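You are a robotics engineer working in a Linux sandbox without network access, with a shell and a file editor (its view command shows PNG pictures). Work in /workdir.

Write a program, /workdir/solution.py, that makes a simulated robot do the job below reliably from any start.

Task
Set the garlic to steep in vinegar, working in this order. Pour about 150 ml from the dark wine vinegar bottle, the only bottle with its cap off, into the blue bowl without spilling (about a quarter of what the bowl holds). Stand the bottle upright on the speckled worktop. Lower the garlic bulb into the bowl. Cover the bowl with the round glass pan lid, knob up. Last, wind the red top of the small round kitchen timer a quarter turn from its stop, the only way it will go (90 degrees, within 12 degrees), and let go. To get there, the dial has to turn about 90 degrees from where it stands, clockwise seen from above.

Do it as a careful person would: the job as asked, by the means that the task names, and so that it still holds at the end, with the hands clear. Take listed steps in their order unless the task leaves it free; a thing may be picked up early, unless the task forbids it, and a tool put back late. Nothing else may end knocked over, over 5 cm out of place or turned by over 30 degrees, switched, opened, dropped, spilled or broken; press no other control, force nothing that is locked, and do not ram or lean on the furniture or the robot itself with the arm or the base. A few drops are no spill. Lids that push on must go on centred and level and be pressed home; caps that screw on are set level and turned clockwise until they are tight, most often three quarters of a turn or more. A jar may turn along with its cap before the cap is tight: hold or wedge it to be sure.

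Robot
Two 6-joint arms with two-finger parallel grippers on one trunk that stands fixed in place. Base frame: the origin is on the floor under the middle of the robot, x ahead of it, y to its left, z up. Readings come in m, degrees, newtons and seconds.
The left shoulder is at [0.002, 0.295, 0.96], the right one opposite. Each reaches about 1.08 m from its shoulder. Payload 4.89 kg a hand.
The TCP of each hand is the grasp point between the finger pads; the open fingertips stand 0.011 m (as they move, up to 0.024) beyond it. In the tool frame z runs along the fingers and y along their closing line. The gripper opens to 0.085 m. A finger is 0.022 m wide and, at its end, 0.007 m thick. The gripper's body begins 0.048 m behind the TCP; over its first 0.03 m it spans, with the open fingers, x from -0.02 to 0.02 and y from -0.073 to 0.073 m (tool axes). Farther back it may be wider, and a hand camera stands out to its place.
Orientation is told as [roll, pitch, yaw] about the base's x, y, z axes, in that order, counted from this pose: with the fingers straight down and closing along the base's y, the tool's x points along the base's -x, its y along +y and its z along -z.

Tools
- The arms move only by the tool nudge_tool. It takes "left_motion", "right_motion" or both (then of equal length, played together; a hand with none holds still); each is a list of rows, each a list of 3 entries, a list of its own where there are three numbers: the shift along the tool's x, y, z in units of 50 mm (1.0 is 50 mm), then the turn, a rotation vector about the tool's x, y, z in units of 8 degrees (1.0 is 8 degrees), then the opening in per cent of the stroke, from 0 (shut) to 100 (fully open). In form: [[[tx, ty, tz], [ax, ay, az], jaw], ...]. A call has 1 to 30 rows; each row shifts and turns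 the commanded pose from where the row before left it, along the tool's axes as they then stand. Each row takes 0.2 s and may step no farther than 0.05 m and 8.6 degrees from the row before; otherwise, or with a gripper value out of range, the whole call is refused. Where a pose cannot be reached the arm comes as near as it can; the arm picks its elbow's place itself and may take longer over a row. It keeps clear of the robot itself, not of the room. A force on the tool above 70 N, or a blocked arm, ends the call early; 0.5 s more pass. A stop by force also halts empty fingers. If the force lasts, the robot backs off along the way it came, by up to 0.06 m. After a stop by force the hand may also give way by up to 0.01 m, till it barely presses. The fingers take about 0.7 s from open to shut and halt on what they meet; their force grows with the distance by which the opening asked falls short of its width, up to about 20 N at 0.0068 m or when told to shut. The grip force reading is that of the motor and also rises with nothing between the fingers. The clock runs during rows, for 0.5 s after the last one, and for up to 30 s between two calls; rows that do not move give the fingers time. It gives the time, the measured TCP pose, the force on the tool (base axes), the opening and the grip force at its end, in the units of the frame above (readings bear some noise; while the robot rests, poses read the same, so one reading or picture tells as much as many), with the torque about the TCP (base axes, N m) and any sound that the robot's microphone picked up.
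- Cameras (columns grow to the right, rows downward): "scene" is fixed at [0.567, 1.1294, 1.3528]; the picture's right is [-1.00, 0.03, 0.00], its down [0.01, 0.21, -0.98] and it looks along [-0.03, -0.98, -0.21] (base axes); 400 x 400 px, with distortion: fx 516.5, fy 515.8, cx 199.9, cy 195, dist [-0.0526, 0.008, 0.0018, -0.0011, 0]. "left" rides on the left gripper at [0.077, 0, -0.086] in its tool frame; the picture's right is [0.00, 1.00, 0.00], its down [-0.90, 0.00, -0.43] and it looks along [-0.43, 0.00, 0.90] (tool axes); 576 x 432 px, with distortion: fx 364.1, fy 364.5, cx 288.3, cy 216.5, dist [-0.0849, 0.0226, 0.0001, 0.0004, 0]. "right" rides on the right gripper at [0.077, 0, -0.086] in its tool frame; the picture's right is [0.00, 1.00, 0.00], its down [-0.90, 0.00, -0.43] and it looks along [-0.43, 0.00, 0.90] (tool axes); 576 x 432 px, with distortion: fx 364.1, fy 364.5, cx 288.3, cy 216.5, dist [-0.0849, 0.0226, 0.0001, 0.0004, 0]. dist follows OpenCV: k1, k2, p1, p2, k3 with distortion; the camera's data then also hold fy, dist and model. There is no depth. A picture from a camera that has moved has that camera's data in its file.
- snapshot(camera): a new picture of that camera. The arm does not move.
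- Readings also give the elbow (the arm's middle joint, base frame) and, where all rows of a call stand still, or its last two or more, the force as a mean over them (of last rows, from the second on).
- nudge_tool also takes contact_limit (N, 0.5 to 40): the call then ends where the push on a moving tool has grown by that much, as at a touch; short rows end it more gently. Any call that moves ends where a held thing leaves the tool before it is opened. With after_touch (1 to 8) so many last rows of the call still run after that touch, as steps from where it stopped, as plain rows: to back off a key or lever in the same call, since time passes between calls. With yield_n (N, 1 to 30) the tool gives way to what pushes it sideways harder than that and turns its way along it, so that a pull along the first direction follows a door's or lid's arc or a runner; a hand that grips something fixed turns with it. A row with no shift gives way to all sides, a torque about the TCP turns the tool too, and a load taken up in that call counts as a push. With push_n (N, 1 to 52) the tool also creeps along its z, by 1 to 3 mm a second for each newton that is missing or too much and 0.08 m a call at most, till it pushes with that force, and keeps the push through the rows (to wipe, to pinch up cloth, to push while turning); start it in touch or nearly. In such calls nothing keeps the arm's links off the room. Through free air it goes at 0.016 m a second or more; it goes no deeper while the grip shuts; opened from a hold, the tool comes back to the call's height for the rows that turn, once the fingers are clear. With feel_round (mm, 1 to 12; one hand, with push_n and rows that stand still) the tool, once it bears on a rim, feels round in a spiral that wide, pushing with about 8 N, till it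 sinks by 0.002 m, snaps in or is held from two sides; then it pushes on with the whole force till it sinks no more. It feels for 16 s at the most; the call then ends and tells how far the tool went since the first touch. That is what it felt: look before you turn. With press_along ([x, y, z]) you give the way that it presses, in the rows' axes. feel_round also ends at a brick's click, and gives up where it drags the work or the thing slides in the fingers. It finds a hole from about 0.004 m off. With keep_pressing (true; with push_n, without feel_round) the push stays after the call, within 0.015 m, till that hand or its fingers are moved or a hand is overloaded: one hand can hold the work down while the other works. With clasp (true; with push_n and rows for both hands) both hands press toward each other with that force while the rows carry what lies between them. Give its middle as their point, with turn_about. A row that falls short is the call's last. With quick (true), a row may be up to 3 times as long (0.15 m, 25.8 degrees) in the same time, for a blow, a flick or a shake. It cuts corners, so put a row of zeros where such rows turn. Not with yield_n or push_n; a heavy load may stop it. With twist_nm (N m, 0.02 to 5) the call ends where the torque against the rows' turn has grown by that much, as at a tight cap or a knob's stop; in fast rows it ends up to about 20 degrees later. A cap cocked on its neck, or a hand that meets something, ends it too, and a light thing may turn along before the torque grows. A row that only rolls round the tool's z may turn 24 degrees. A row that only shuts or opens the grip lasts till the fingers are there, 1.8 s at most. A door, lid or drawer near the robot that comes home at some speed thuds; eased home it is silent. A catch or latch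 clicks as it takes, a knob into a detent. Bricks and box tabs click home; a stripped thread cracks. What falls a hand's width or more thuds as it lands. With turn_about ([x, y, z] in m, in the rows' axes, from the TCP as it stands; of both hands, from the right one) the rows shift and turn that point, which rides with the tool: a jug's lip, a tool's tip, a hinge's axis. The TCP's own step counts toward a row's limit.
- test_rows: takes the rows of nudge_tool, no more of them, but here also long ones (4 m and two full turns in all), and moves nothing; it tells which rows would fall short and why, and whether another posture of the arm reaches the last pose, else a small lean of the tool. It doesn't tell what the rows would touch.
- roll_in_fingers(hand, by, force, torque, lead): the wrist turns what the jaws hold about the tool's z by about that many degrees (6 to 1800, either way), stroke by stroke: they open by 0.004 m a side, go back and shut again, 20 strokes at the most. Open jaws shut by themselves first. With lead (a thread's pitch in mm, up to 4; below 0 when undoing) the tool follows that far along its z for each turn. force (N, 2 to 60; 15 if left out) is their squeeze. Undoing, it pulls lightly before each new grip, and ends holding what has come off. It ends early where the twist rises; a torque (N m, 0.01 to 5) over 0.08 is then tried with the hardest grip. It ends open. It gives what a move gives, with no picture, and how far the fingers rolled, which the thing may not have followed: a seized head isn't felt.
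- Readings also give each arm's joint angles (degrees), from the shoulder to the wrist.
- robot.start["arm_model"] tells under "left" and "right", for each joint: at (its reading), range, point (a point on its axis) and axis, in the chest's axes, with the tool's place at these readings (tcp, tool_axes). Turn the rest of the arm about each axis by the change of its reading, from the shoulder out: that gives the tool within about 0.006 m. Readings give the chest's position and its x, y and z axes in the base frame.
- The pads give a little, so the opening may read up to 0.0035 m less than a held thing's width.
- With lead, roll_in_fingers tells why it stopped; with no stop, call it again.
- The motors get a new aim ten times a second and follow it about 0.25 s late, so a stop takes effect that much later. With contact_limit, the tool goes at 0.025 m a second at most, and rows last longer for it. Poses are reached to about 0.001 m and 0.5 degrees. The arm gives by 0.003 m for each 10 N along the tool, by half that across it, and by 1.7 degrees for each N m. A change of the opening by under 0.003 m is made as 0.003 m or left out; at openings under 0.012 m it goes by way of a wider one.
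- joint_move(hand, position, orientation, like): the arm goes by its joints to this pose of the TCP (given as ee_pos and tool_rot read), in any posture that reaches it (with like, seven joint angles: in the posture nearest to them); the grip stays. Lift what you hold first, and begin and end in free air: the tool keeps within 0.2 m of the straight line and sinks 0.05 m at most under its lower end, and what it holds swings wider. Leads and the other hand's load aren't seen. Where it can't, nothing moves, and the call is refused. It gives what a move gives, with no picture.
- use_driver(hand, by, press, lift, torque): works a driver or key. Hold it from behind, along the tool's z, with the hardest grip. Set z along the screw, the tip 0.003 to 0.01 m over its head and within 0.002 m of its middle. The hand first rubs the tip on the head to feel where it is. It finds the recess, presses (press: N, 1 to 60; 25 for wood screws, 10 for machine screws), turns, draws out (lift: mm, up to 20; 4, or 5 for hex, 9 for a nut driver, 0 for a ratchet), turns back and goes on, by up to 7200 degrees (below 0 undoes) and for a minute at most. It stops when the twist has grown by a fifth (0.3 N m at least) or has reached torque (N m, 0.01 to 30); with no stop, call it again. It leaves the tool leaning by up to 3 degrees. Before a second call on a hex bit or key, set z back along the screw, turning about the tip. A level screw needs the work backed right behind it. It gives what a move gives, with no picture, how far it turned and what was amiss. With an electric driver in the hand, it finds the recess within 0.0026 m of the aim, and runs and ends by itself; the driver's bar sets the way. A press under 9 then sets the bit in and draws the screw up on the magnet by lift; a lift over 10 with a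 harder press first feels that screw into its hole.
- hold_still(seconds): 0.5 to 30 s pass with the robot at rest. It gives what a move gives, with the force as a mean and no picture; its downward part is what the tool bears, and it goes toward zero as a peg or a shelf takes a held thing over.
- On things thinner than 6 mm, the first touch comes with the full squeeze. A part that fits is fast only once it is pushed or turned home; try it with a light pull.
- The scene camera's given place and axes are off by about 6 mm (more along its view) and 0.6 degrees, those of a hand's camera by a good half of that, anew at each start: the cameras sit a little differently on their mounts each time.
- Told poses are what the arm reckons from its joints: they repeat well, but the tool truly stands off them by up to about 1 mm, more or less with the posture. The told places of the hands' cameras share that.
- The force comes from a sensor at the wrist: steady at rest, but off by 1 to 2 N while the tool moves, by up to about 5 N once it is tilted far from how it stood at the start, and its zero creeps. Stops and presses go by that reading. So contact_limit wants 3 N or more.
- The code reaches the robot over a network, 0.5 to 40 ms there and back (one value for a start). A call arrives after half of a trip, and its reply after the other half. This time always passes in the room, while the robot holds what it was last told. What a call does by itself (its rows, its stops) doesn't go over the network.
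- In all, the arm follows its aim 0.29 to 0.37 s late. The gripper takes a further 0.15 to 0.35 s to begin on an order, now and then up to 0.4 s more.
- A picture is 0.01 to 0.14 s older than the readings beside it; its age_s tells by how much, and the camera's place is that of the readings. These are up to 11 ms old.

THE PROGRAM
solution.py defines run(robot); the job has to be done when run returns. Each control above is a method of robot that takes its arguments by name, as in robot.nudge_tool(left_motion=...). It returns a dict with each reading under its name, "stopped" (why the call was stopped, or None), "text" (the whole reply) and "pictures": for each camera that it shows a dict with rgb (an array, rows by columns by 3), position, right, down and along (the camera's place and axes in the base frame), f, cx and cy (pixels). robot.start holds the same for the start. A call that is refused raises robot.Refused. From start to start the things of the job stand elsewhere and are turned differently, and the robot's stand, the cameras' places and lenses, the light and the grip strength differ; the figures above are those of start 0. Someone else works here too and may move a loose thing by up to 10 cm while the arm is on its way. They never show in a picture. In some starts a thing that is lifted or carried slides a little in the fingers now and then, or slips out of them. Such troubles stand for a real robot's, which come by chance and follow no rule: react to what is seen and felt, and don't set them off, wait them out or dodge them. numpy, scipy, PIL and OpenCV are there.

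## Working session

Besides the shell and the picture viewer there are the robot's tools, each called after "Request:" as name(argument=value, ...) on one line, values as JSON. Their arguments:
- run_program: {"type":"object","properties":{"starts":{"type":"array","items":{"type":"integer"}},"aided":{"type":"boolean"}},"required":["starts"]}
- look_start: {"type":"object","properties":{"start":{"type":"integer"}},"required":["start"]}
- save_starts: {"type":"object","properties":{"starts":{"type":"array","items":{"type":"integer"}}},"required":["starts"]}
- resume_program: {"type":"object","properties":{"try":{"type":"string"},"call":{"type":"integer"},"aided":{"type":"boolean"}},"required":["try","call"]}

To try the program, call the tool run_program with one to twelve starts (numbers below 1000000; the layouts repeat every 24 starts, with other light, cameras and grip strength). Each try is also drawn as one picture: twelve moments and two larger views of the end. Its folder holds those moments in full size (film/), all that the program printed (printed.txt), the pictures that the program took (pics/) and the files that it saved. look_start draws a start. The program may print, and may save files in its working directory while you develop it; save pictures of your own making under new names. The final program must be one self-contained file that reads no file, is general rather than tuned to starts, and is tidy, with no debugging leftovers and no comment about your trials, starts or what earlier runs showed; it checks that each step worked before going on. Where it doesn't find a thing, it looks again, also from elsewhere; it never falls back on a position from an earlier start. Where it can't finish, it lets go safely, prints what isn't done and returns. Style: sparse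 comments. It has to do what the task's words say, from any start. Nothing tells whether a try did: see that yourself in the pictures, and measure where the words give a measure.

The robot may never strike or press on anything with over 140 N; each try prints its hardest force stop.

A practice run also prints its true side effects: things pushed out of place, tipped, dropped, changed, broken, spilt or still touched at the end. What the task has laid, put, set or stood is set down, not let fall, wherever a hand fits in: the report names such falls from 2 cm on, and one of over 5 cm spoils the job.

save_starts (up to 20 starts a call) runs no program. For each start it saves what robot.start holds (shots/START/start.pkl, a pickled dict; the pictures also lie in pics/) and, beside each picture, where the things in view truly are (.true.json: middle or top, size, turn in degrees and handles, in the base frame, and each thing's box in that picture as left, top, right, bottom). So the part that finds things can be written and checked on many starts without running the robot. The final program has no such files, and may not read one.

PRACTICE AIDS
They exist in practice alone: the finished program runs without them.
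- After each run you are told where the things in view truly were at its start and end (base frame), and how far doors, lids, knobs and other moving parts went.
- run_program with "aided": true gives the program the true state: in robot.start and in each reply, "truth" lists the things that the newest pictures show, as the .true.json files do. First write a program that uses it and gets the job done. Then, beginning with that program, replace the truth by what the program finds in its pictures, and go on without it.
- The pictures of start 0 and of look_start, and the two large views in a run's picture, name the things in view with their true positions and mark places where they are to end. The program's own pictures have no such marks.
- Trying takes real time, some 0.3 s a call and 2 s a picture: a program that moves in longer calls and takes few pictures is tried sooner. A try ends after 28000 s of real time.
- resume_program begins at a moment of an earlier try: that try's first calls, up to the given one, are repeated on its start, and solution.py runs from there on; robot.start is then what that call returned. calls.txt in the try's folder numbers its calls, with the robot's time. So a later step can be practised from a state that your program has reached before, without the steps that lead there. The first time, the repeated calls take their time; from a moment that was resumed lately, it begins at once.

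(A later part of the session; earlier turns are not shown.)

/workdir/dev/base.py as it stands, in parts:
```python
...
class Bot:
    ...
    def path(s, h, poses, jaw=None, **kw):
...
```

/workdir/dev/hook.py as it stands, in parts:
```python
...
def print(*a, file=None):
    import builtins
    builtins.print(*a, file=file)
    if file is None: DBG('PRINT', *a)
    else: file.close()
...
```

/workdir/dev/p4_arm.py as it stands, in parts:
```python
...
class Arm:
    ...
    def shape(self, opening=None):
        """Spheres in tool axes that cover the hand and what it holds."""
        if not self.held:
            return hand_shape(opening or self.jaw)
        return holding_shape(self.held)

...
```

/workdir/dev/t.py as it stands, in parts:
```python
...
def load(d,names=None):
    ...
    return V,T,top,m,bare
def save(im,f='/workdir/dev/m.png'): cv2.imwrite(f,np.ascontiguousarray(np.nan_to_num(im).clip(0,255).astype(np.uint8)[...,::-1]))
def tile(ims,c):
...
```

Request:
run_program(starts=[122,125,128,131,134,137,140,143])

```text
start 122: the program ran to its end; ended at 300 s after 191 calls; force stops 0; side effects: none; picture: runs/022_start122/film.png
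truly, at the start (base frame, m): wine vinegar bottle middle [0.804, 0.11, 1.071], turned -159.0 degrees; cereal bowl middle [0.541, -0.128, 0.979], turned 13.0 degrees; corner worktop top [0.68, -0.24, 0.945], turned -90.0 degrees; garlic bulb middle [0.704, 0.075, 0.973], turned 65.0 degrees; saucepan lid middle [0.564, 0.069, 0.974], turned 91.0 degrees; dial middle [0.481, -0.457, 0.993], turned to 0.0 degrees (shut 0.0, open 355.0); front large ring knob middle [0.39, 0.54, 0.872], turned to 0.0 degrees (shut 0.0, open 150.0); mixer lid middle [0.72, -0.37, 1.26], turned -90.0 degrees; front small ring knob middle [0.39, 0.425, 0.872], turned to 0.0 degrees (shut 0.0, open 150.0); mixer jug middle [0.667, -0.37, 1.129], turned -90.0 degrees
truly, at the end (base frame, m): wine vinegar bottle middle [0.784, 0.107, 1.071], turned -148.0 degrees; cereal bowl middle [0.541, -0.128, 0.979], turned 13.0 degrees; corner worktop top [0.68, -0.24, 0.945], turned -90.0 degrees; garlic bulb middle [0.54, -0.129, 0.981], turned 35.0 degrees; saucepan lid middle [0.541, -0.13, 1.042], turned 61.0 degrees; dial middle [0.481, -0.457, 0.993], turned to 88.8 degrees (shut 0.0, open 355.0); jug mixer plug middle [0.47, -0.628, 1.1], turned 180.0 degrees; mixer lid middle [0.72, -0.37, 1.26], turned -90.0 degrees; mixer jug middle [0.667, -0.37, 1.129], turned -90.0 degrees; mixer dial middle [0.529, -0.43, 0.989], turned to 0.0 degrees (shut 0.0, open 90.0); kitchen timer middle [0.481, -0.457, 0.962], turned -172.0 degrees; jug mixer cord middle [0.523, -0.584, 0.972]; jug mixer middle [0.694, -0.37, 1.101], turned -90.0 degrees
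truly, parts that move: dial turns from 0 (shut) to 355 (open) degrees: 0 at the start, 0 to 89.4 on the way, 88.8 at the end; front large ring knob turns from 0 (shut) to 150 (open) degrees: 0 at the start, 0 to 0 on the way, 0 at the end; front small ring knob turns from 0 (shut) to 150 (open) degrees: 0 at the start, 0 to 0 on the way, 0 at the end; back small ring knob turns from 0 (shut) to 150 (open) degrees: 0 at the start, 0 to 0 on the way, 0 at the end; back large ring knob turns from 0 (shut) to 150 (open) degrees: 0 at the start, 0 to 0 on the way, 0 at the end; mixer dial turns from 0 (shut) to 90 (open) degrees: 0 at the start, 0 to 0 on the way, 0 at the end; top corner unit drawer slides from 0 (shut) to 475 (open) mm: 0 at the start, 0 to 0 on the way, 0 at the end; second corner unit drawer slides from 0 (shut) to 475 (open) mm: 0 at the start, 0 to 0 on the way, 0 at the end
Done: about 148 ml poured, timer wound by 92 degrees

start 125: the program ran to its end; ended at 272 s after 178 calls; force stops 0; side effects: none; picture: runs/022_start125/film.png
truly, at the start (base frame, m): wine vinegar bottle middle [0.72, 0.119, 1.071], turned 18.0 degrees; cereal bowl middle [0.56, -0.14, 0.979], turned -90.0 degrees; garlic bulb middle [0.762, 0.025, 0.973], turned -90.0 degrees; saucepan lid middle [0.477, 0.051, 0.974], turned 172.0 degrees; dial middle [0.417, -0.38, 0.993], turned to 0.0 degrees (shut 0.0, open 355.0); mixer lid middle [0.72, -0.37, 1.26], turned -90.0 degrees; mixer jug middle [0.668, -0.37, 1.129], turned -90.0 degrees; kitchen timer middle [0.417, -0.38, 0.962], turned 50.0 degrees; mixer dial middle [0.529, -0.43, 0.989], turned to 0.0 degrees (shut 0.0, open 90.0); jug mixer plug middle [0.47, -0.628, 1.1], turned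 -180.0 degrees; bicarbonate lid middle [0.728, -0.05, 1.061], turned -162.0 degrees; back large ring knob middle [0.39, 0.195, 0.872], turned to 0.0 degrees (shut 0.0, open 150.0)
truly, at the end (base frame, m): wine vinegar bottle middle [0.615, 0.0, 1.071], turned 8.0 degrees; cereal bowl middle [0.56, -0.14, 0.979], turned -90.0 degrees; corner worktop top [0.68, -0.24, 0.945], turned -90.0 degrees; garlic bulb middle [0.55, -0.136, 0.981], turned -79.0 degrees; saucepan lid middle [0.559, -0.141, 1.042], turned 123.0 degrees; dial middle [0.418, -0.38, 0.993], turned to 90.8 degrees (shut 0.0, open 355.0); jug mixer plug middle [0.47, -0.628, 1.1], turned -180.0 degrees; mixer lid middle [0.72, -0.37, 1.26], turned -90.0 degrees; mixer jug middle [0.668, -0.37, 1.129], turned -90.0 degrees; mixer dial middle [0.529, -0.43, 0.989], turned to 0.0 degrees (shut 0.0, open 90.0); kitchen timer middle [0.418, -0.38, 0.962], turned 49.0 degrees; jug mixer cord middle [0.523, -0.584, 0.972]; jug mixer middle [0.694, -0.37, 1.101], turned -90.0 degrees; cider vinegar bottle cap middle [0.876, 0.115, 1.166], turned -99.0 degrees
truly, parts that move: dial turns from 0 (shut) to 355 (open) degrees: 0 at the start, 0 to 91.5 on the way, 90.8 at the end; mixer dial turns from 0 (shut) to 90 (open) degrees: 0 at the start, 0 to 0 on the way, 0 at the end; back large ring knob turns from 0 (shut) to 150 (open) degrees: 0 at the start, 0 to 0 on the way, 0 at the end; back small ring knob turns from 0 (shut) to 150 (open) degrees: 0 at the start, 0 to 0 on the way, 0 at the end; front small ring knob turns from 0 (shut) to 150 (open) degrees: 0 at the start, 0 to 0 on the way, 0 at the end; top corner unit drawer slides from 0 (shut) to 475 (open) mm: 0 at the start, 0 to 0 on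 the way, 0 at the end; second corner unit drawer slides from 0 (shut) to 475 (open) mm: 0 at the start, 0 to 0 on the way, 0 at the end
Done: about 144 ml poured, timer wound by 92 degrees

start 128: the program ran to its end; ended at 301 s after 194 calls; force stops 0; side effects: none; picture: runs/022_start128/film.png
truly, at the start (base frame, m): wine vinegar bottle middle [0.752, 0.117, 1.071], turned -93.0 degrees; cereal bowl middle [0.538, -0.148, 0.979], turned -7.0 degrees; corner worktop top [0.68, -0.24, 0.945], turned -90.0 degrees; garlic bulb middle [0.762, 0.025, 0.973], turned -90.0 degrees; saucepan lid middle [0.513, 0.07, 0.974], turned -64.0 degrees; dial middle [0.412, -0.437, 0.993], turned to 0.0 degrees (shut 0.0, open 355.0); mixer lid middle [0.72, -0.37, 1.26], turned -90.0 degrees; mixer jug middle [0.668, -0.37, 1.129], turned -90.0 degrees; mixer dial middle [0.529, -0.43, 0.989], turned to 0.0 degrees (shut 0.0, open 90.0); kitchen timer middle [0.412, -0.437, 0.962], turned 74.0 degrees; jug mixer plug middle [0.47, -0.628, 1.1], turned -180.0 degrees; jug mixer middle [0.694, -0.37, 1.101], turned -90.0 degrees; back large ring knob middle [0.39, 0.195, 0.872], turned to 0.0 degrees (shut 0.0, open 150.0); bicarbonate lid middle [0.728, -0.05, 1.061], turned -162.0 degrees
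truly, at the end (base frame, m): wine vinegar bottle middle [0.64, -0.037, 1.071], turned -106.0 degrees; cereal bowl middle [0.538, -0.148, 0.979], turned -7.0 degrees; corner worktop top [0.68, -0.24, 0.945], turned -90.0 degrees; garlic bulb middle [0.528, -0.141, 0.981], turned -90.0 degrees; saucepan lid middle [0.538, -0.15, 1.042], turned -5.0 degrees; dial middle [0.412, -0.437, 0.993], turned to 91.3 degrees (shut 0.0, open 355.0); jug mixer plug middle [0.47, -0.628, 1.1], turned -180.0 degrees; mixer lid middle [0.72, -0.37, 1.26], turned -90.0 degrees; mixer jug middle [0.668, -0.37, 1.129], turned -90.0 degrees; mixer dial middle [0.529, -0.43, 0.989], turned to 0.0 degrees (shut 0.0, open 90.0); kitchen timer middle [0.412, -0.437, 0.962], turned 74.0 degrees; jug mixer cord middle [0.523, -0.584, 0.972]; jug mixer middle [0.694, -0.37, 1.101], turned -90.0 degrees; back small ring knob middle [0.39, 0.31, 0.872], turned to 0.0 degrees (shut 0.0, open 150.0); back large ring knob middle [0.39, 0.195, 0.872], turned to 0.0 degrees (shut 0.0, open 150.0)
truly, parts that move: dial turns from 0 (shut) to 355 (open) degrees: 0 at the start, 0 to 92 on the way, 91.3 at the end; mixer dial turns from 0 (shut) to 90 (open) degrees: 0 at the start, 0 to 0 on the way, 0 at the end; back large ring knob turns from 0 (shut) to 150 (open) degrees: 0 at the start, 0 to 0 on the way, 0 at the end; back small ring knob turns from 0 (shut) to 150 (open) degrees: 0 at the start, 0 to 0 on the way, 0 at the end; front small ring knob turns from 0 (shut) to 150 (open) degrees: 0 at the start, 0 to 0 on the way, 0 at the end; top corner unit drawer slides from 0 (shut) to 475 (open) mm: 0 at the start, 0 to 0 on the way, 0 at the end; oven temperature dial turns from 0 (shut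) to 260 (open) degrees: 0 at the start, 0 to 0 on the way, 0 at the end
Done: about 148 ml poured, timer wound by 92 degrees

start 131: the program ran to its end; ended at 283 s after 176 calls; force stops 0; side effects: none; picture: runs/022_start131/film.png
truly, at the start (base frame, m): wine vinegar bottle middle [0.804, 0.11, 1.071], turned -159.0 degrees; cereal bowl middle [0.56, -0.14, 0.979], turned -90.0 degrees; corner worktop top [0.68, -0.24, 0.945], turned -90.0 degrees; garlic bulb middle [0.762, 0.025, 0.973], turned -90.0 degrees; saucepan lid middle [0.531, 0.068, 0.974], turned -160.0 degrees; dial middle [0.416, -0.419, 0.993], turned to 0.0 degrees (shut 0.0, open 355.0); mixer lid middle [0.72, -0.37, 1.26], turned -90.0 degrees; mixer jug middle [0.667, -0.37, 1.129], turned -90.0 degrees; mixer dial middle [0.529, -0.43, 0.989], turned to 0.0 degrees (shut 0.0, open 90.0); jug mixer plug middle [0.47, -0.628, 1.1], turned 180.0 degrees; kitchen timer middle [0.416, -0.419, 0.962], turned 111.0 degrees; jug mixer middle [0.694, -0.37, 1.101], turned -90.0 degrees; jug mixer cord middle [0.523, -0.584, 0.972]; back large ring knob middle [0.39, 0.195, 0.872], turned to 0.0 degrees (shut 0.0, open 150.0); bicarbonate lid middle [0.728, -0.05, 1.061], turned -162.0 degrees; back small ring knob middle [0.39, 0.31, 0.872], turned to 0.0 degrees (shut 0.0, open 150.0)
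truly, at the end (base frame, m): wine vinegar bottle middle [0.641, -0.025, 1.071], turned -158.0 degrees; cereal bowl middle [0.56, -0.14, 0.979], turned -90.0 degrees; corner worktop top [0.68, -0.24, 0.945], turned -90.0 degrees; garlic bulb middle [0.551, -0.135, 0.981], turned -89.0 degrees; saucepan lid middle [0.56, -0.142, 1.042], turned -140.0 degrees; dial middle [0.416, -0.419, 0.993], turned to 91.1 degrees (shut 0.0, open 355.0); jug mixer plug middle [0.47, -0.628, 1.1], turned 180.0 degrees; mixer lid middle [0.72, -0.37, 1.26], turned -90.0 degrees; mixer jug middle [0.667, -0.37, 1.129], turned -90.0 degrees; mixer dial middle [0.529, -0.43, 0.989], turned to 0.0 degrees (shut 0.0, open 90.0); kitchen timer middle [0.416, -0.419, 0.962], turned 111.0 degrees; jug mixer cord middle [0.523, -0.584, 0.972]; jug mixer middle [0.694, -0.37, 1.101], turned -90.0 degrees; back small ring knob middle [0.39, 0.31, 0.872], turned to 0.0 degrees (shut 0.0, open 150.0); back large ring knob middle [0.39, 0.195, 0.872], turned to 0.0 degrees (shut 0.0, open 150.0); cider vinegar bottle cap middle [0.876, 0.115, 1.166], turned -99.0 degrees
truly, parts that move: dial turns from 0 (shut) to 355 (open) degrees: 0 at the start, 0 to 91.9 on the way, 91.1 at the end; mixer dial turns from 0 (shut) to 90 (open) degrees: 0 at the start, 0 to 0 on the way, 0 at the end; back large ring knob turns from 0 (shut) to 150 (open) degrees: 0 at the start, 0 to 0 on the way, 0 at the end; back small ring knob turns from 0 (shut) to 150 (open) degrees: 0 at the start, 0 to 0 on the way, 0 at the end; front small ring knob turns from 0 (shut) to 150 (open) degrees: 0 at the start, 0 to 0 on the way, 0 at the end; top corner unit drawer slides from 0 (shut) to 475 (open) mm: 0 at the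 start, 0 to 0 on the way, 0 at the end; oven temperature dial turns from 0 (shut) to 260 (open) degrees: 0 at the start, 0 to 0 on the way, 0 at the end; second corner unit drawer slides from 0 (shut) to 475 (open) mm: 0 at the start, 0 to 0 on the way, 0 at the end
Done: about 142 ml poured, timer wound by 92 degrees

start 134: the program ran to its end; ended at 281 s after 186 calls; force stops 0; side effects: none; picture: runs/022_start134/film.png
truly, at the start (base frame, m): wine vinegar bottle middle [0.804, 0.06, 1.071], turned -159.0 degrees; cereal bowl middle [0.56, -0.19, 0.979], turned -90.0 degrees; corner worktop top [0.68, -0.29, 0.945], turned -90.0 degrees; garlic bulb middle [0.698, 0.047, 0.973], turned -156.0 degrees; saucepan lid middle [0.49, -0.004, 0.974], turned -175.0 degrees; dial middle [0.426, -0.331, 0.993], turned to 0.0 degrees (shut 0.0, open 355.0); kitchen timer middle [0.426, -0.331, 0.962], turned -27.0 degrees; mixer lid middle [0.72, -0.42, 1.26], turned -90.0 degrees; mixer jug middle [0.668, -0.42, 1.129], turned -90.0 degrees
truly, at the end (base frame, m): wine vinegar bottle middle [0.784, 0.048, 1.071], turned -159.0 degrees; cereal bowl middle [0.56, -0.19, 0.979], turned -90.0 degrees; corner worktop top [0.68, -0.29, 0.945], turned -90.0 degrees; garlic bulb middle [0.559, -0.19, 0.981], turned -166.0 degrees; saucepan lid middle [0.56, -0.191, 1.042], turned 125.0 degrees; dial middle [0.426, -0.331, 0.993], turned to 90.9 degrees (shut 0.0, open 355.0); mixer lid middle [0.72, -0.42, 1.26], turned -90.0 degrees; mixer jug middle [0.668, -0.42, 1.129], turned -90.0 degrees; jug mixer plug middle [0.47, -0.678, 1.1], turned -180.0 degrees; kitchen timer middle [0.426, -0.331, 0.962], turned -27.0 degrees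; mixer dial middle [0.529, -0.48, 0.989], turned to 0.0 degrees (shut 0.0, open 90.0); jug mixer cord middle [0.523, -0.634, 0.972]; jug mixer middle [0.694, -0.42, 1.101], turned -90.0 degrees
truly, parts that move: dial turns from 0 (shut) to 355 (open) degrees: 0 at the start, 0 to 91.6 on the way, 90.9 at the end; back small ring knob turns from 0 (shut) to 150 (open) degrees: 0 at the start, 0 to 0 on the way, 0 at the end; back large ring knob turns from 0 (shut) to 150 (open) degrees: 0 at the start, 0 to 0 on the way, 0 at the end; mixer dial turns from 0 (shut) to 90 (open) degrees: 0 at the start, 0 to 0 on the way, 0 at the end; front small ring knob turns from 0 (shut) to 150 (open) degrees: 0 at the start, 0 to 0 on the way, 0 at the end; oven temperature dial turns from 0 (shut) to 260 (open) degrees: 0 at the start, 0 to 0 on the way, 0 at the end; top corner unit drawer slides from 0 (shut) to 475 (open) mm: 0 at the start, 0 to 0 on the way, 0 at the end
Done: about 162 ml poured, timer wound by 92 degrees

start 137: the program ran to its end; ended at 274 s after 176 calls; force stops 0; side effects: none; picture: runs/022_start137/film.png
truly, at the start (base frame, m): wine vinegar bottle middle [0.804, 0.11, 1.071], turned -159.0 degrees; cereal bowl middle [0.56, -0.14, 0.979], turned -90.0 degrees; corner worktop top [0.68, -0.24, 0.945], turned -90.0 degrees; garlic bulb middle [0.65, 0.082, 0.973], turned -58.0 degrees; saucepan lid middle [0.5, 0.068, 0.974], turned 87.0 degrees; dial middle [0.427, -0.239, 0.993], turned to 0.0 degrees (shut 0.0, open 355.0); kitchen timer middle [0.427, -0.239, 0.962], turned -20.0 degrees; front large ring knob middle [0.39, 0.54, 0.872], turned to 0.0 degrees (shut 0.0, open 150.0); front small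 ring knob middle [0.39, 0.425, 0.872], turned to 0.0 degrees (shut 0.0, open 150.0); mixer lid middle [0.72, -0.37, 1.26], turned -90.0 degrees; mixer jug middle [0.668, -0.37, 1.129], turned -90.0 degrees; mixer dial middle [0.529, -0.43, 0.989], turned to 0.0 degrees (shut 0.0, open 90.0); back small ring knob middle [0.39, 0.31, 0.872], turned to 0.0 degrees (shut 0.0, open 150.0)
truly, at the end (base frame, m): wine vinegar bottle middle [0.785, 0.107, 1.071], turned -158.0 degrees; cereal bowl middle [0.56, -0.14, 0.979], turned -90.0 degrees; corner worktop top [0.68, -0.24, 0.945], turned -90.0 degrees; garlic bulb middle [0.56, -0.14, 0.981], turned -78.0 degrees; saucepan lid middle [0.56, -0.141, 1.042], turned 36.0 degrees; dial middle [0.427, -0.239, 0.993], turned to 90.1 degrees (shut 0.0, open 355.0); jug mixer plug middle [0.47, -0.628, 1.1], turned -180.0 degrees; mixer lid middle [0.72, -0.37, 1.26], turned -90.0 degrees; mixer jug middle [0.668, -0.37, 1.129], turned -90.0 degrees; mixer dial middle [0.529, -0.43, 0.989], turned to 0.0 degrees (shut 0.0, open 90.0); kitchen timer middle [0.427, -0.239, 0.962], turned -22.0 degrees; jug mixer cord middle [0.523, -0.584, 0.972]; jug mixer middle [0.694, -0.37, 1.101], turned -90.0 degrees
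truly, parts that move: dial turns from 0 (shut) to 355 (open) degrees: 0 at the start, 0 to 90.8 on the way, 90.1 at the end; front large ring knob turns from 0 (shut) to 150 (open) degrees: 0 at the start, 0 to 0 on the way, 0 at the end; front small ring knob turns from 0 (shut) to 150 (open) degrees: 0 at the start, 0 to 0 on the way, 0 at the end; mixer dial turns from 0 (shut) to 90 (open) degrees: 0 at the start, 0 to 0 on the way, 0 at the end; back small ring knob turns from 0 (shut) to 150 (open) degrees: 0 at the start, 0 to 0 on the way, 0 at the end; back large ring knob turns from 0 (shut) to 150 (open) degrees: 0 at the start, 0 to 0 on the way, 0 at the end; top corner unit drawer slides from 0 (shut) to 475 (open) mm: 0 at the start, 0 to 0 on the way, 0 at the end
Done: about 141 ml poured, timer wound by 92 degrees

start 140: the program ran to its end; ended at 280 s after 178 calls; force stops 0; side effects: none; picture: runs/022_start140/film.png
truly, at the start (base frame, m): wine vinegar bottle middle [0.804, 0.11, 1.071], turned -159.0 degrees; cereal bowl middle [0.514, -0.13, 0.979], turned -4.0 degrees; corner worktop top [0.68, -0.24, 0.945], turned -90.0 degrees; garlic bulb middle [0.64, 0.099, 0.973], turned 47.0 degrees; saucepan lid middle [0.469, 0.058, 0.974], turned 91.0 degrees; dial middle [0.421, -0.284, 0.993], turned to 0.0 degrees (shut 0.0, open 355.0); mixer lid middle [0.72, -0.37, 1.26], turned -90.0 degrees; mixer jug middle [0.667, -0.37, 1.129], turned -90.0 degrees; kitchen timer middle [0.421, -0.284, 0.962], turned -100.0 degrees; mixer dial middle [0.529, -0.43, 0.989], turned to 0.0 degrees (shut 0.0, open 90.0); jug mixer middle [0.694, -0.37, 1.101], turned -90.0 degrees; bicarbonate lid middle [0.728,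 -0.05, 1.061], turned -162.0 degrees; wine vinegar bottle cap middle [0.72, -0.18, 0.954], turned -90.0 degrees; olive oil bottle cap middle [0.846, -0.095, 1.218], turned -98.0 degrees; bicarbonate tub middle [0.728, -0.05, 1.004], turned -162.0 degrees; jug mixer plug middle [0.47, -0.628, 1.1], turned 180.0 degrees
truly, at the end (base frame, m): wine vinegar bottle middle [0.784, 0.107, 1.071], turned -169.0 degrees; cereal bowl middle [0.514, -0.13, 0.979], turned -4.0 degrees; corner worktop top [0.68, -0.24, 0.945], turned -90.0 degrees; garlic bulb middle [0.514, -0.131, 0.981], turned 28.0 degrees; saucepan lid middle [0.514, -0.13, 1.042], turned 71.0 degrees; dial middle [0.421, -0.284, 0.993], turned to 91.0 degrees (shut 0.0, open 355.0); jug mixer plug middle [0.47, -0.628, 1.1], turned 180.0 degrees; mixer lid middle [0.72, -0.37, 1.26], turned -90.0 degrees; mixer jug middle [0.667, -0.37, 1.129], turned -90.0 degrees; mixer dial middle [0.529, -0.43, 0.989], turned to 0.0 degrees (shut 0.0, open 90.0); kitchen timer middle [0.421, -0.284, 0.962], turned -100.0 degrees; jug mixer cord middle [0.523, -0.584, 0.972]; jug mixer middle [0.694, -0.37, 1.101], turned -90.0 degrees
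truly, parts that move: dial turns from 0 (shut) to 355 (open) degrees: 0 at the start, 0 to 91.7 on the way, 91 at the end; mixer dial turns from 0 (shut) to 90 (open) degrees: 0 at the start, 0 to 0 on the way, 0 at the end; back small ring knob turns from 0 (shut) to 150 (open) degrees: 0 at the start, 0 to 0 on the way, 0 at the end; back large ring knob turns from 0 (shut) to 150 (open) degrees: 0 at the start, 0 to 0 on the way, 0 at the end; front small ring knob turns from 0 (shut) to 150 (open) degrees: 0 at the start, 0 to 0 on the way, 0 at the end; top corner unit drawer slides from 0 (shut) to 475 (open) mm: 0 at the start, 0 to 0 on the way, 0 at the end
Done: about 147 ml poured, timer wound by 92 degrees

start 143: the program ran to its end; ended at 298 s after 193 calls; force stops 0; side effects: none; picture: runs/022_start143/film.png
truly, at the start (base frame, m): wine vinegar bottle middle [0.743, 0.068, 1.071], turned 92.0 degrees; cereal bowl middle [0.56, -0.19, 0.979], turned -90.0 degrees; corner worktop top [0.68, -0.29, 0.945], turned -90.0 degrees; garlic bulb middle [0.651, 0.011, 0.973], turned -54.0 degrees; saucepan lid middle [0.5, -0.01, 0.974], turned -90.0 degrees; dial middle [0.431, -0.345, 0.993], turned to 0.0 degrees (shut 0.0, open 355.0); kitchen timer middle [0.431, -0.345, 0.962], turned 29.0 degrees; mixer lid middle [0.72, -0.42, 1.26], turned -90.0 degrees; mixer jug middle [0.667, -0.42, 1.129], turned -90.0 degrees; mixer dial middle [0.529, -0.48, 0.989], turned to 0.0 degrees (shut 0.0, open 90.0); bicarbonate lid middle [0.728, -0.1, 1.061], turned -162.0 degrees; jug mixer middle [0.694, -0.42, 1.101], turned -90.0 degrees; front large ring knob middle [0.39, 0.49, 0.872], turned to 0.0 degrees (shut 0.0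, open 150.0)
truly, at the end (base frame, m): wine vinegar bottle middle [0.747, 0.013, 1.071], turned 92.0 degrees; cereal bowl middle [0.56, -0.19, 0.979], turned -90.0 degrees; corner worktop top [0.68, -0.29, 0.945], turned -90.0 degrees; garlic bulb middle [0.559, -0.188, 0.981], turned -32.0 degrees; saucepan lid middle [0.56, -0.19, 1.042], turned -70.0 degrees; dial middle [0.432, -0.346, 0.993], turned to 88.4 degrees (shut 0.0, open 355.0); mixer lid middle [0.72, -0.42, 1.26], turned -90.0 degrees; mixer jug middle [0.667, -0.42, 1.129], turned -90.0 degrees; kitchen timer middle [0.432, -0.346, 0.962], turned 26.0 degrees; jug mixer plug middle [0.47, -0.678, 1.1], turned 180.0 degrees; mixer dial middle [0.529, -0.48, 0.989], turned to 0.0 degrees (shut 0.0, open 90.0); jug mixer cord middle [0.523, -0.634, 0.972]; jug mixer middle [0.694, -0.42, 1.101], turned -90.0 degrees; back small ring knob middle [0.39, 0.26, 0.872], turned to 0.0 degrees (shut 0.0, open 150.0); front small ring knob middle [0.39, 0.375, 0.872], turned to 0.0 degrees (shut 0.0, open 150.0); back large ring knob middle [0.39, 0.145, 0.872], turned to 0.0 degrees (shut 0.0, open 150.0)
truly, parts that move: dial turns from 0 (shut) to 355 (open) degrees: 0 at the start, 0 to 89.1 on the way, 88.4 at the end; mixer dial turns from 0 (shut) to 90 (open) degrees: 0 at the start, 0 to 0 on the way, 0 at the end; front large ring knob turns from 0 (shut) to 150 (open) degrees: 0 at the start, 0 to 0 on the way, 0 at the end; back small ring knob turns from 0 (shut) to 150 (open) degrees: 0 at the start, 0 to 0 on the way, 0 at the end; front small ring knob turns from 0 (shut) to 150 (open) degrees: 0 at the start, 0 to 0 on the way, 0 at the end; back large ring knob turns from 0 (shut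) to 150 (open) degrees: 0 at the start, 0 to 0 on the way, 0 at the end; top corner unit drawer slides from 0 (shut) to 475 (open) mm: 0 at the start, 0 to 0 on the way, 0 at the end; oven temperature dial turns from 0 (shut) to 260 (open) degrees: 0 at the start, 0 to 0 on the way, 0 at the end
Done: about 156 ml poured, timer wound by 92 degrees
```

```bash
cd /workdir/dev; cat c18.py | head -30; for r in 009 010 011 012 014; do python3 c18.py $r 2>&1 | tail -8; done; cd /workdir; python3 - <<'E'
import ast,collections
src=open('solution.py').read(); t=ast.parse(src)
for f in ast.walk(t):
    if isinstance(f,ast.FunctionDef):
        st={n.id for n in ast.walk(f) if isinstance(n,ast.Name) and isinstance(n.ctx,ast.Store)}|{a.arg for a in f.args.args}
        ld={n.id for n in ast.walk(f) if isinstance(n,ast.Name) and isinstance(n.ctx,ast.Load)}
        u=st-ld-{'_','self'}
        if u: print(f.name,u)
import re
w=collections.Counter(re.findall(r'\w+',src))
for n in ast.walk(t):
    if isinstance(n,(ast.FunctionDef,ast.ClassDef)) and w[n.name]<2: print('unused',n.name)
    if isinstance(n,ast.Name) and n.id.isupper() and w[n.id]<2: print('unused',n.id)
print([l.strip() for l in src.split('\n') if '#' in l])
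E
```

```text
from t import *
for d in sys.argv[1:]:
    d='/workdir/runs/'+d
    if not os.path.exists(d+'/log.pk'): continue
    start,log=pickle.load(open(d+'/log.pk','rb')); T={}; st=dict(start); print(d)
    for i,(n,k,o) in enumerate(log,1):
        prev=dict(st)
        if n!='snapshot': st.update(o)
        for t in o.get('truth') or []:
            if 'centre' not in t: continue
            c=np.array(t['centre'])
            if t['name'] in T and np.linalg.norm(c-T[t['name']])>.004 and min(np.linalg.norm(c-st[h+'_ee_pos'])-0 for h in('left','right'))>-1:
                held=st['left_opening']<.08 and st['left_finger_force']>10 and np.linalg.norm(c-st['left_ee_pos'])<.07
                if not held: print(i,n,t['name'],T[t['name']],c,'L',prev['left_ee_pos'],st['left_ee_pos'],prev['time'],st['time'])
            T[t['name']]=c
outline {'eye', 'feet'}
tint {'view', 'feet'}
outline {'eye'}
tint {'view'}
['# The part of the room that is mapped: its corner and its size in 1 mm cells.', '# Geometry', '# Pictures', '# The things of the job', '# Its outline shows well only as high as the vinegar stands.', '# The room', '# Wall cupboards hang this far over the worktop and this far back from its edge.', '# The arms', '# Planning', '# The job', '# Tool poses as position, heading, dip and roll.', '# Looking', '# Moving', '# The steps', '# The bottle has shifted in the fingers and may lean: have another look at it.']
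```

```bash
cd /workdir && ls runs/022_start143/film; python3 - <<'E'
import cv2, numpy as np, glob
ims=[]
for d in sorted(glob.glob('runs/02[0-2]_*'), key=lambda d:int(d.split('start')[1])):
    im=cv2.imread(d+'/film.png')
    f=sorted(glob.glob(d+'/film/*scene*') or glob.glob(d+'/film/*'))[-1]
    im=cv2.imread(f); h,w=im.shape[:2]
    im=cv2.resize(im[int(h*.3):int(h*.85), int(w*.1):int(w*.85)],(270,198),interpolation=cv2.INTER_AREA)
    cv2.putText(im,d.split('start')[1],(4,18),0,.6,(0,255,0),2); ims.append(im)
cv2.imwrite('dev/m.png',np.vstack([np.hstack(ims[k:k+6]) for k in range(0,24,6)])); print(f)
E
```

```text
00_0s.png
01_20s.png
02_33s.png
03_78s.png
04_100s.png
05_120s.png
06_134s.png
07_167s.png
08_202s.png
09_239s.png
10_267s.png
11_298s.png
runs/022_start143/film/11_298s.png
```

View /workdir/dev/m.png

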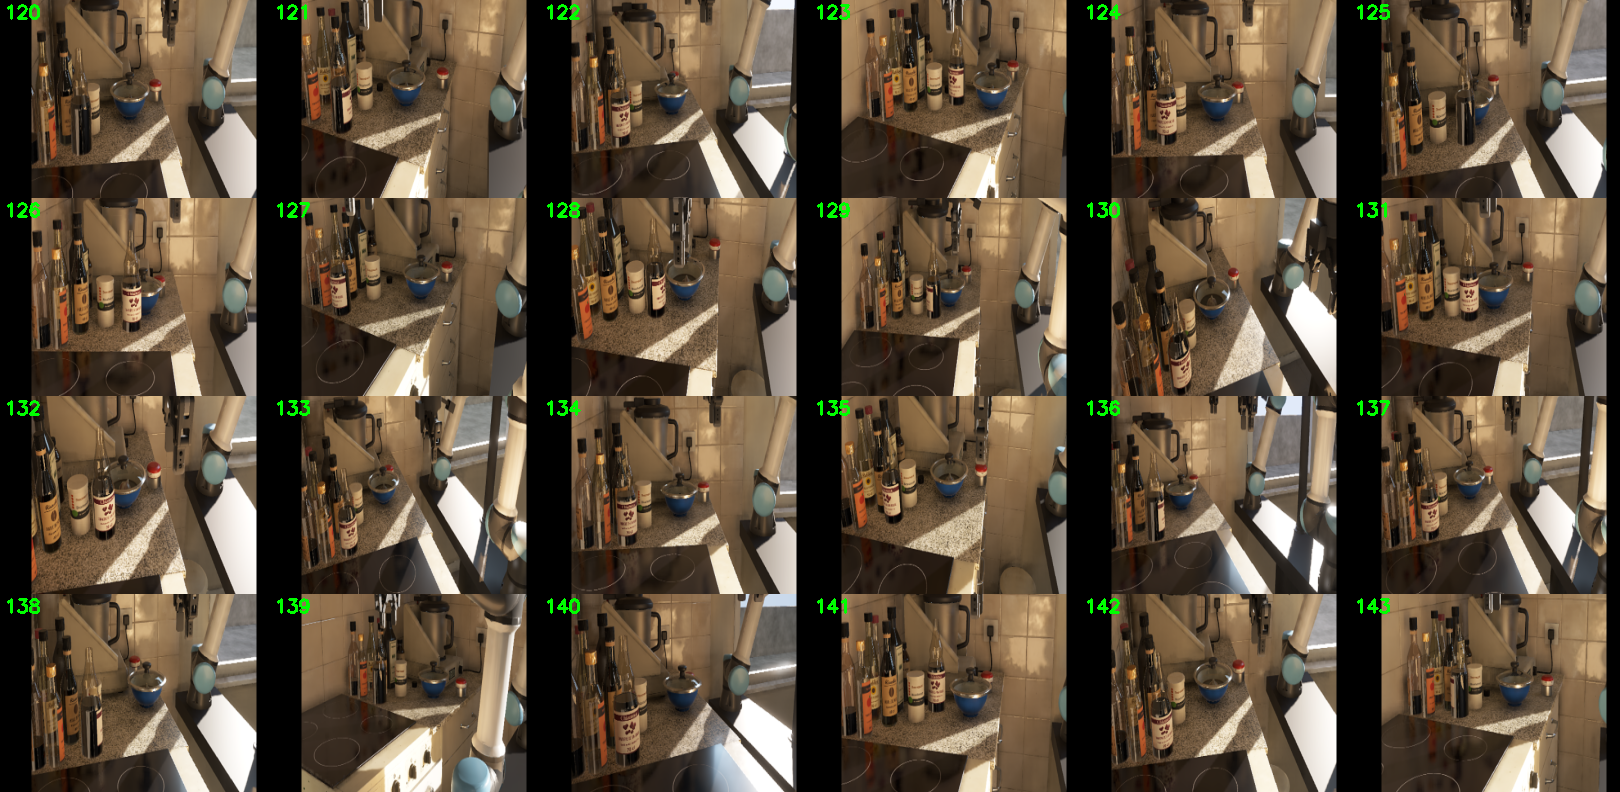

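```bash
cd /workdir/dev && python3 - <<'E'
import glob,pickle,numpy as np,os
for d in sorted(glob.glob('/workdir/runs/0[01][0-9]_*')):
    if not os.path.exists(d+'/log.pk') or d.split('/')[-1][:3] in('013','019'): continue
    try: start,log=pickle.load(open(d+'/log.pk','rb'))
    except Exception as e: continue
    T={}; st=dict(start); touched=set(); out=[]
    for i,(n,k,o) in enumerate(log,1):
        if n!='snapshot': st.update(o)
        for t in o.get('truth') or []:
            if 'centre' not in t: continue
            c=np.array(t['centre']); nm=t['name']
            if nm in T and nm not in touched and np.linalg.norm(c-T[nm])>.01:
                out.append((i,nm,(c-T[nm]).round(3).tolist()))
            if min(np.linalg.norm(c-st[h+'_ee_pos']) for h in('left','right'))<.045: touched.add(nm)
            T[nm]=c
    if out: print(d.split('/')[-1], out[:3])
E
```

```text
008_start10 [(120, 'garlic bulb', [-0.032, 0.048, 0.0])]
009_start16 [(158, 'saucepan lid', [0.077, -0.002, 0.0])]
010_start2 [(158, 'saucepan lid', [-0.061, -0.024, 0.0])]
010_start6 [(132, 'garlic bulb', [-0.026, 0.059, 0.0])]
010_start8 [(160, 'saucepan lid', [-0.014, -0.027, 0.0])]
011_start0 [(133, 'garlic bulb', [-0.061, -0.055, 0.0])]
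012_start23 [(155, 'garlic bulb', [-0.007, 0.03, 0.0])]
012_start3 [(130, 'garlic bulb', [-0.026, 0.067, 0.0])]
017_start31 [(58, 'walnut oil bottle', [0.009, -0.007, 0.0]), (58, 'walnut oil bottle cap', [0.009, -0.007, 0.0]), (58, 'bicarbonate lid', [-0.025, -0.069, 0.0])]
```

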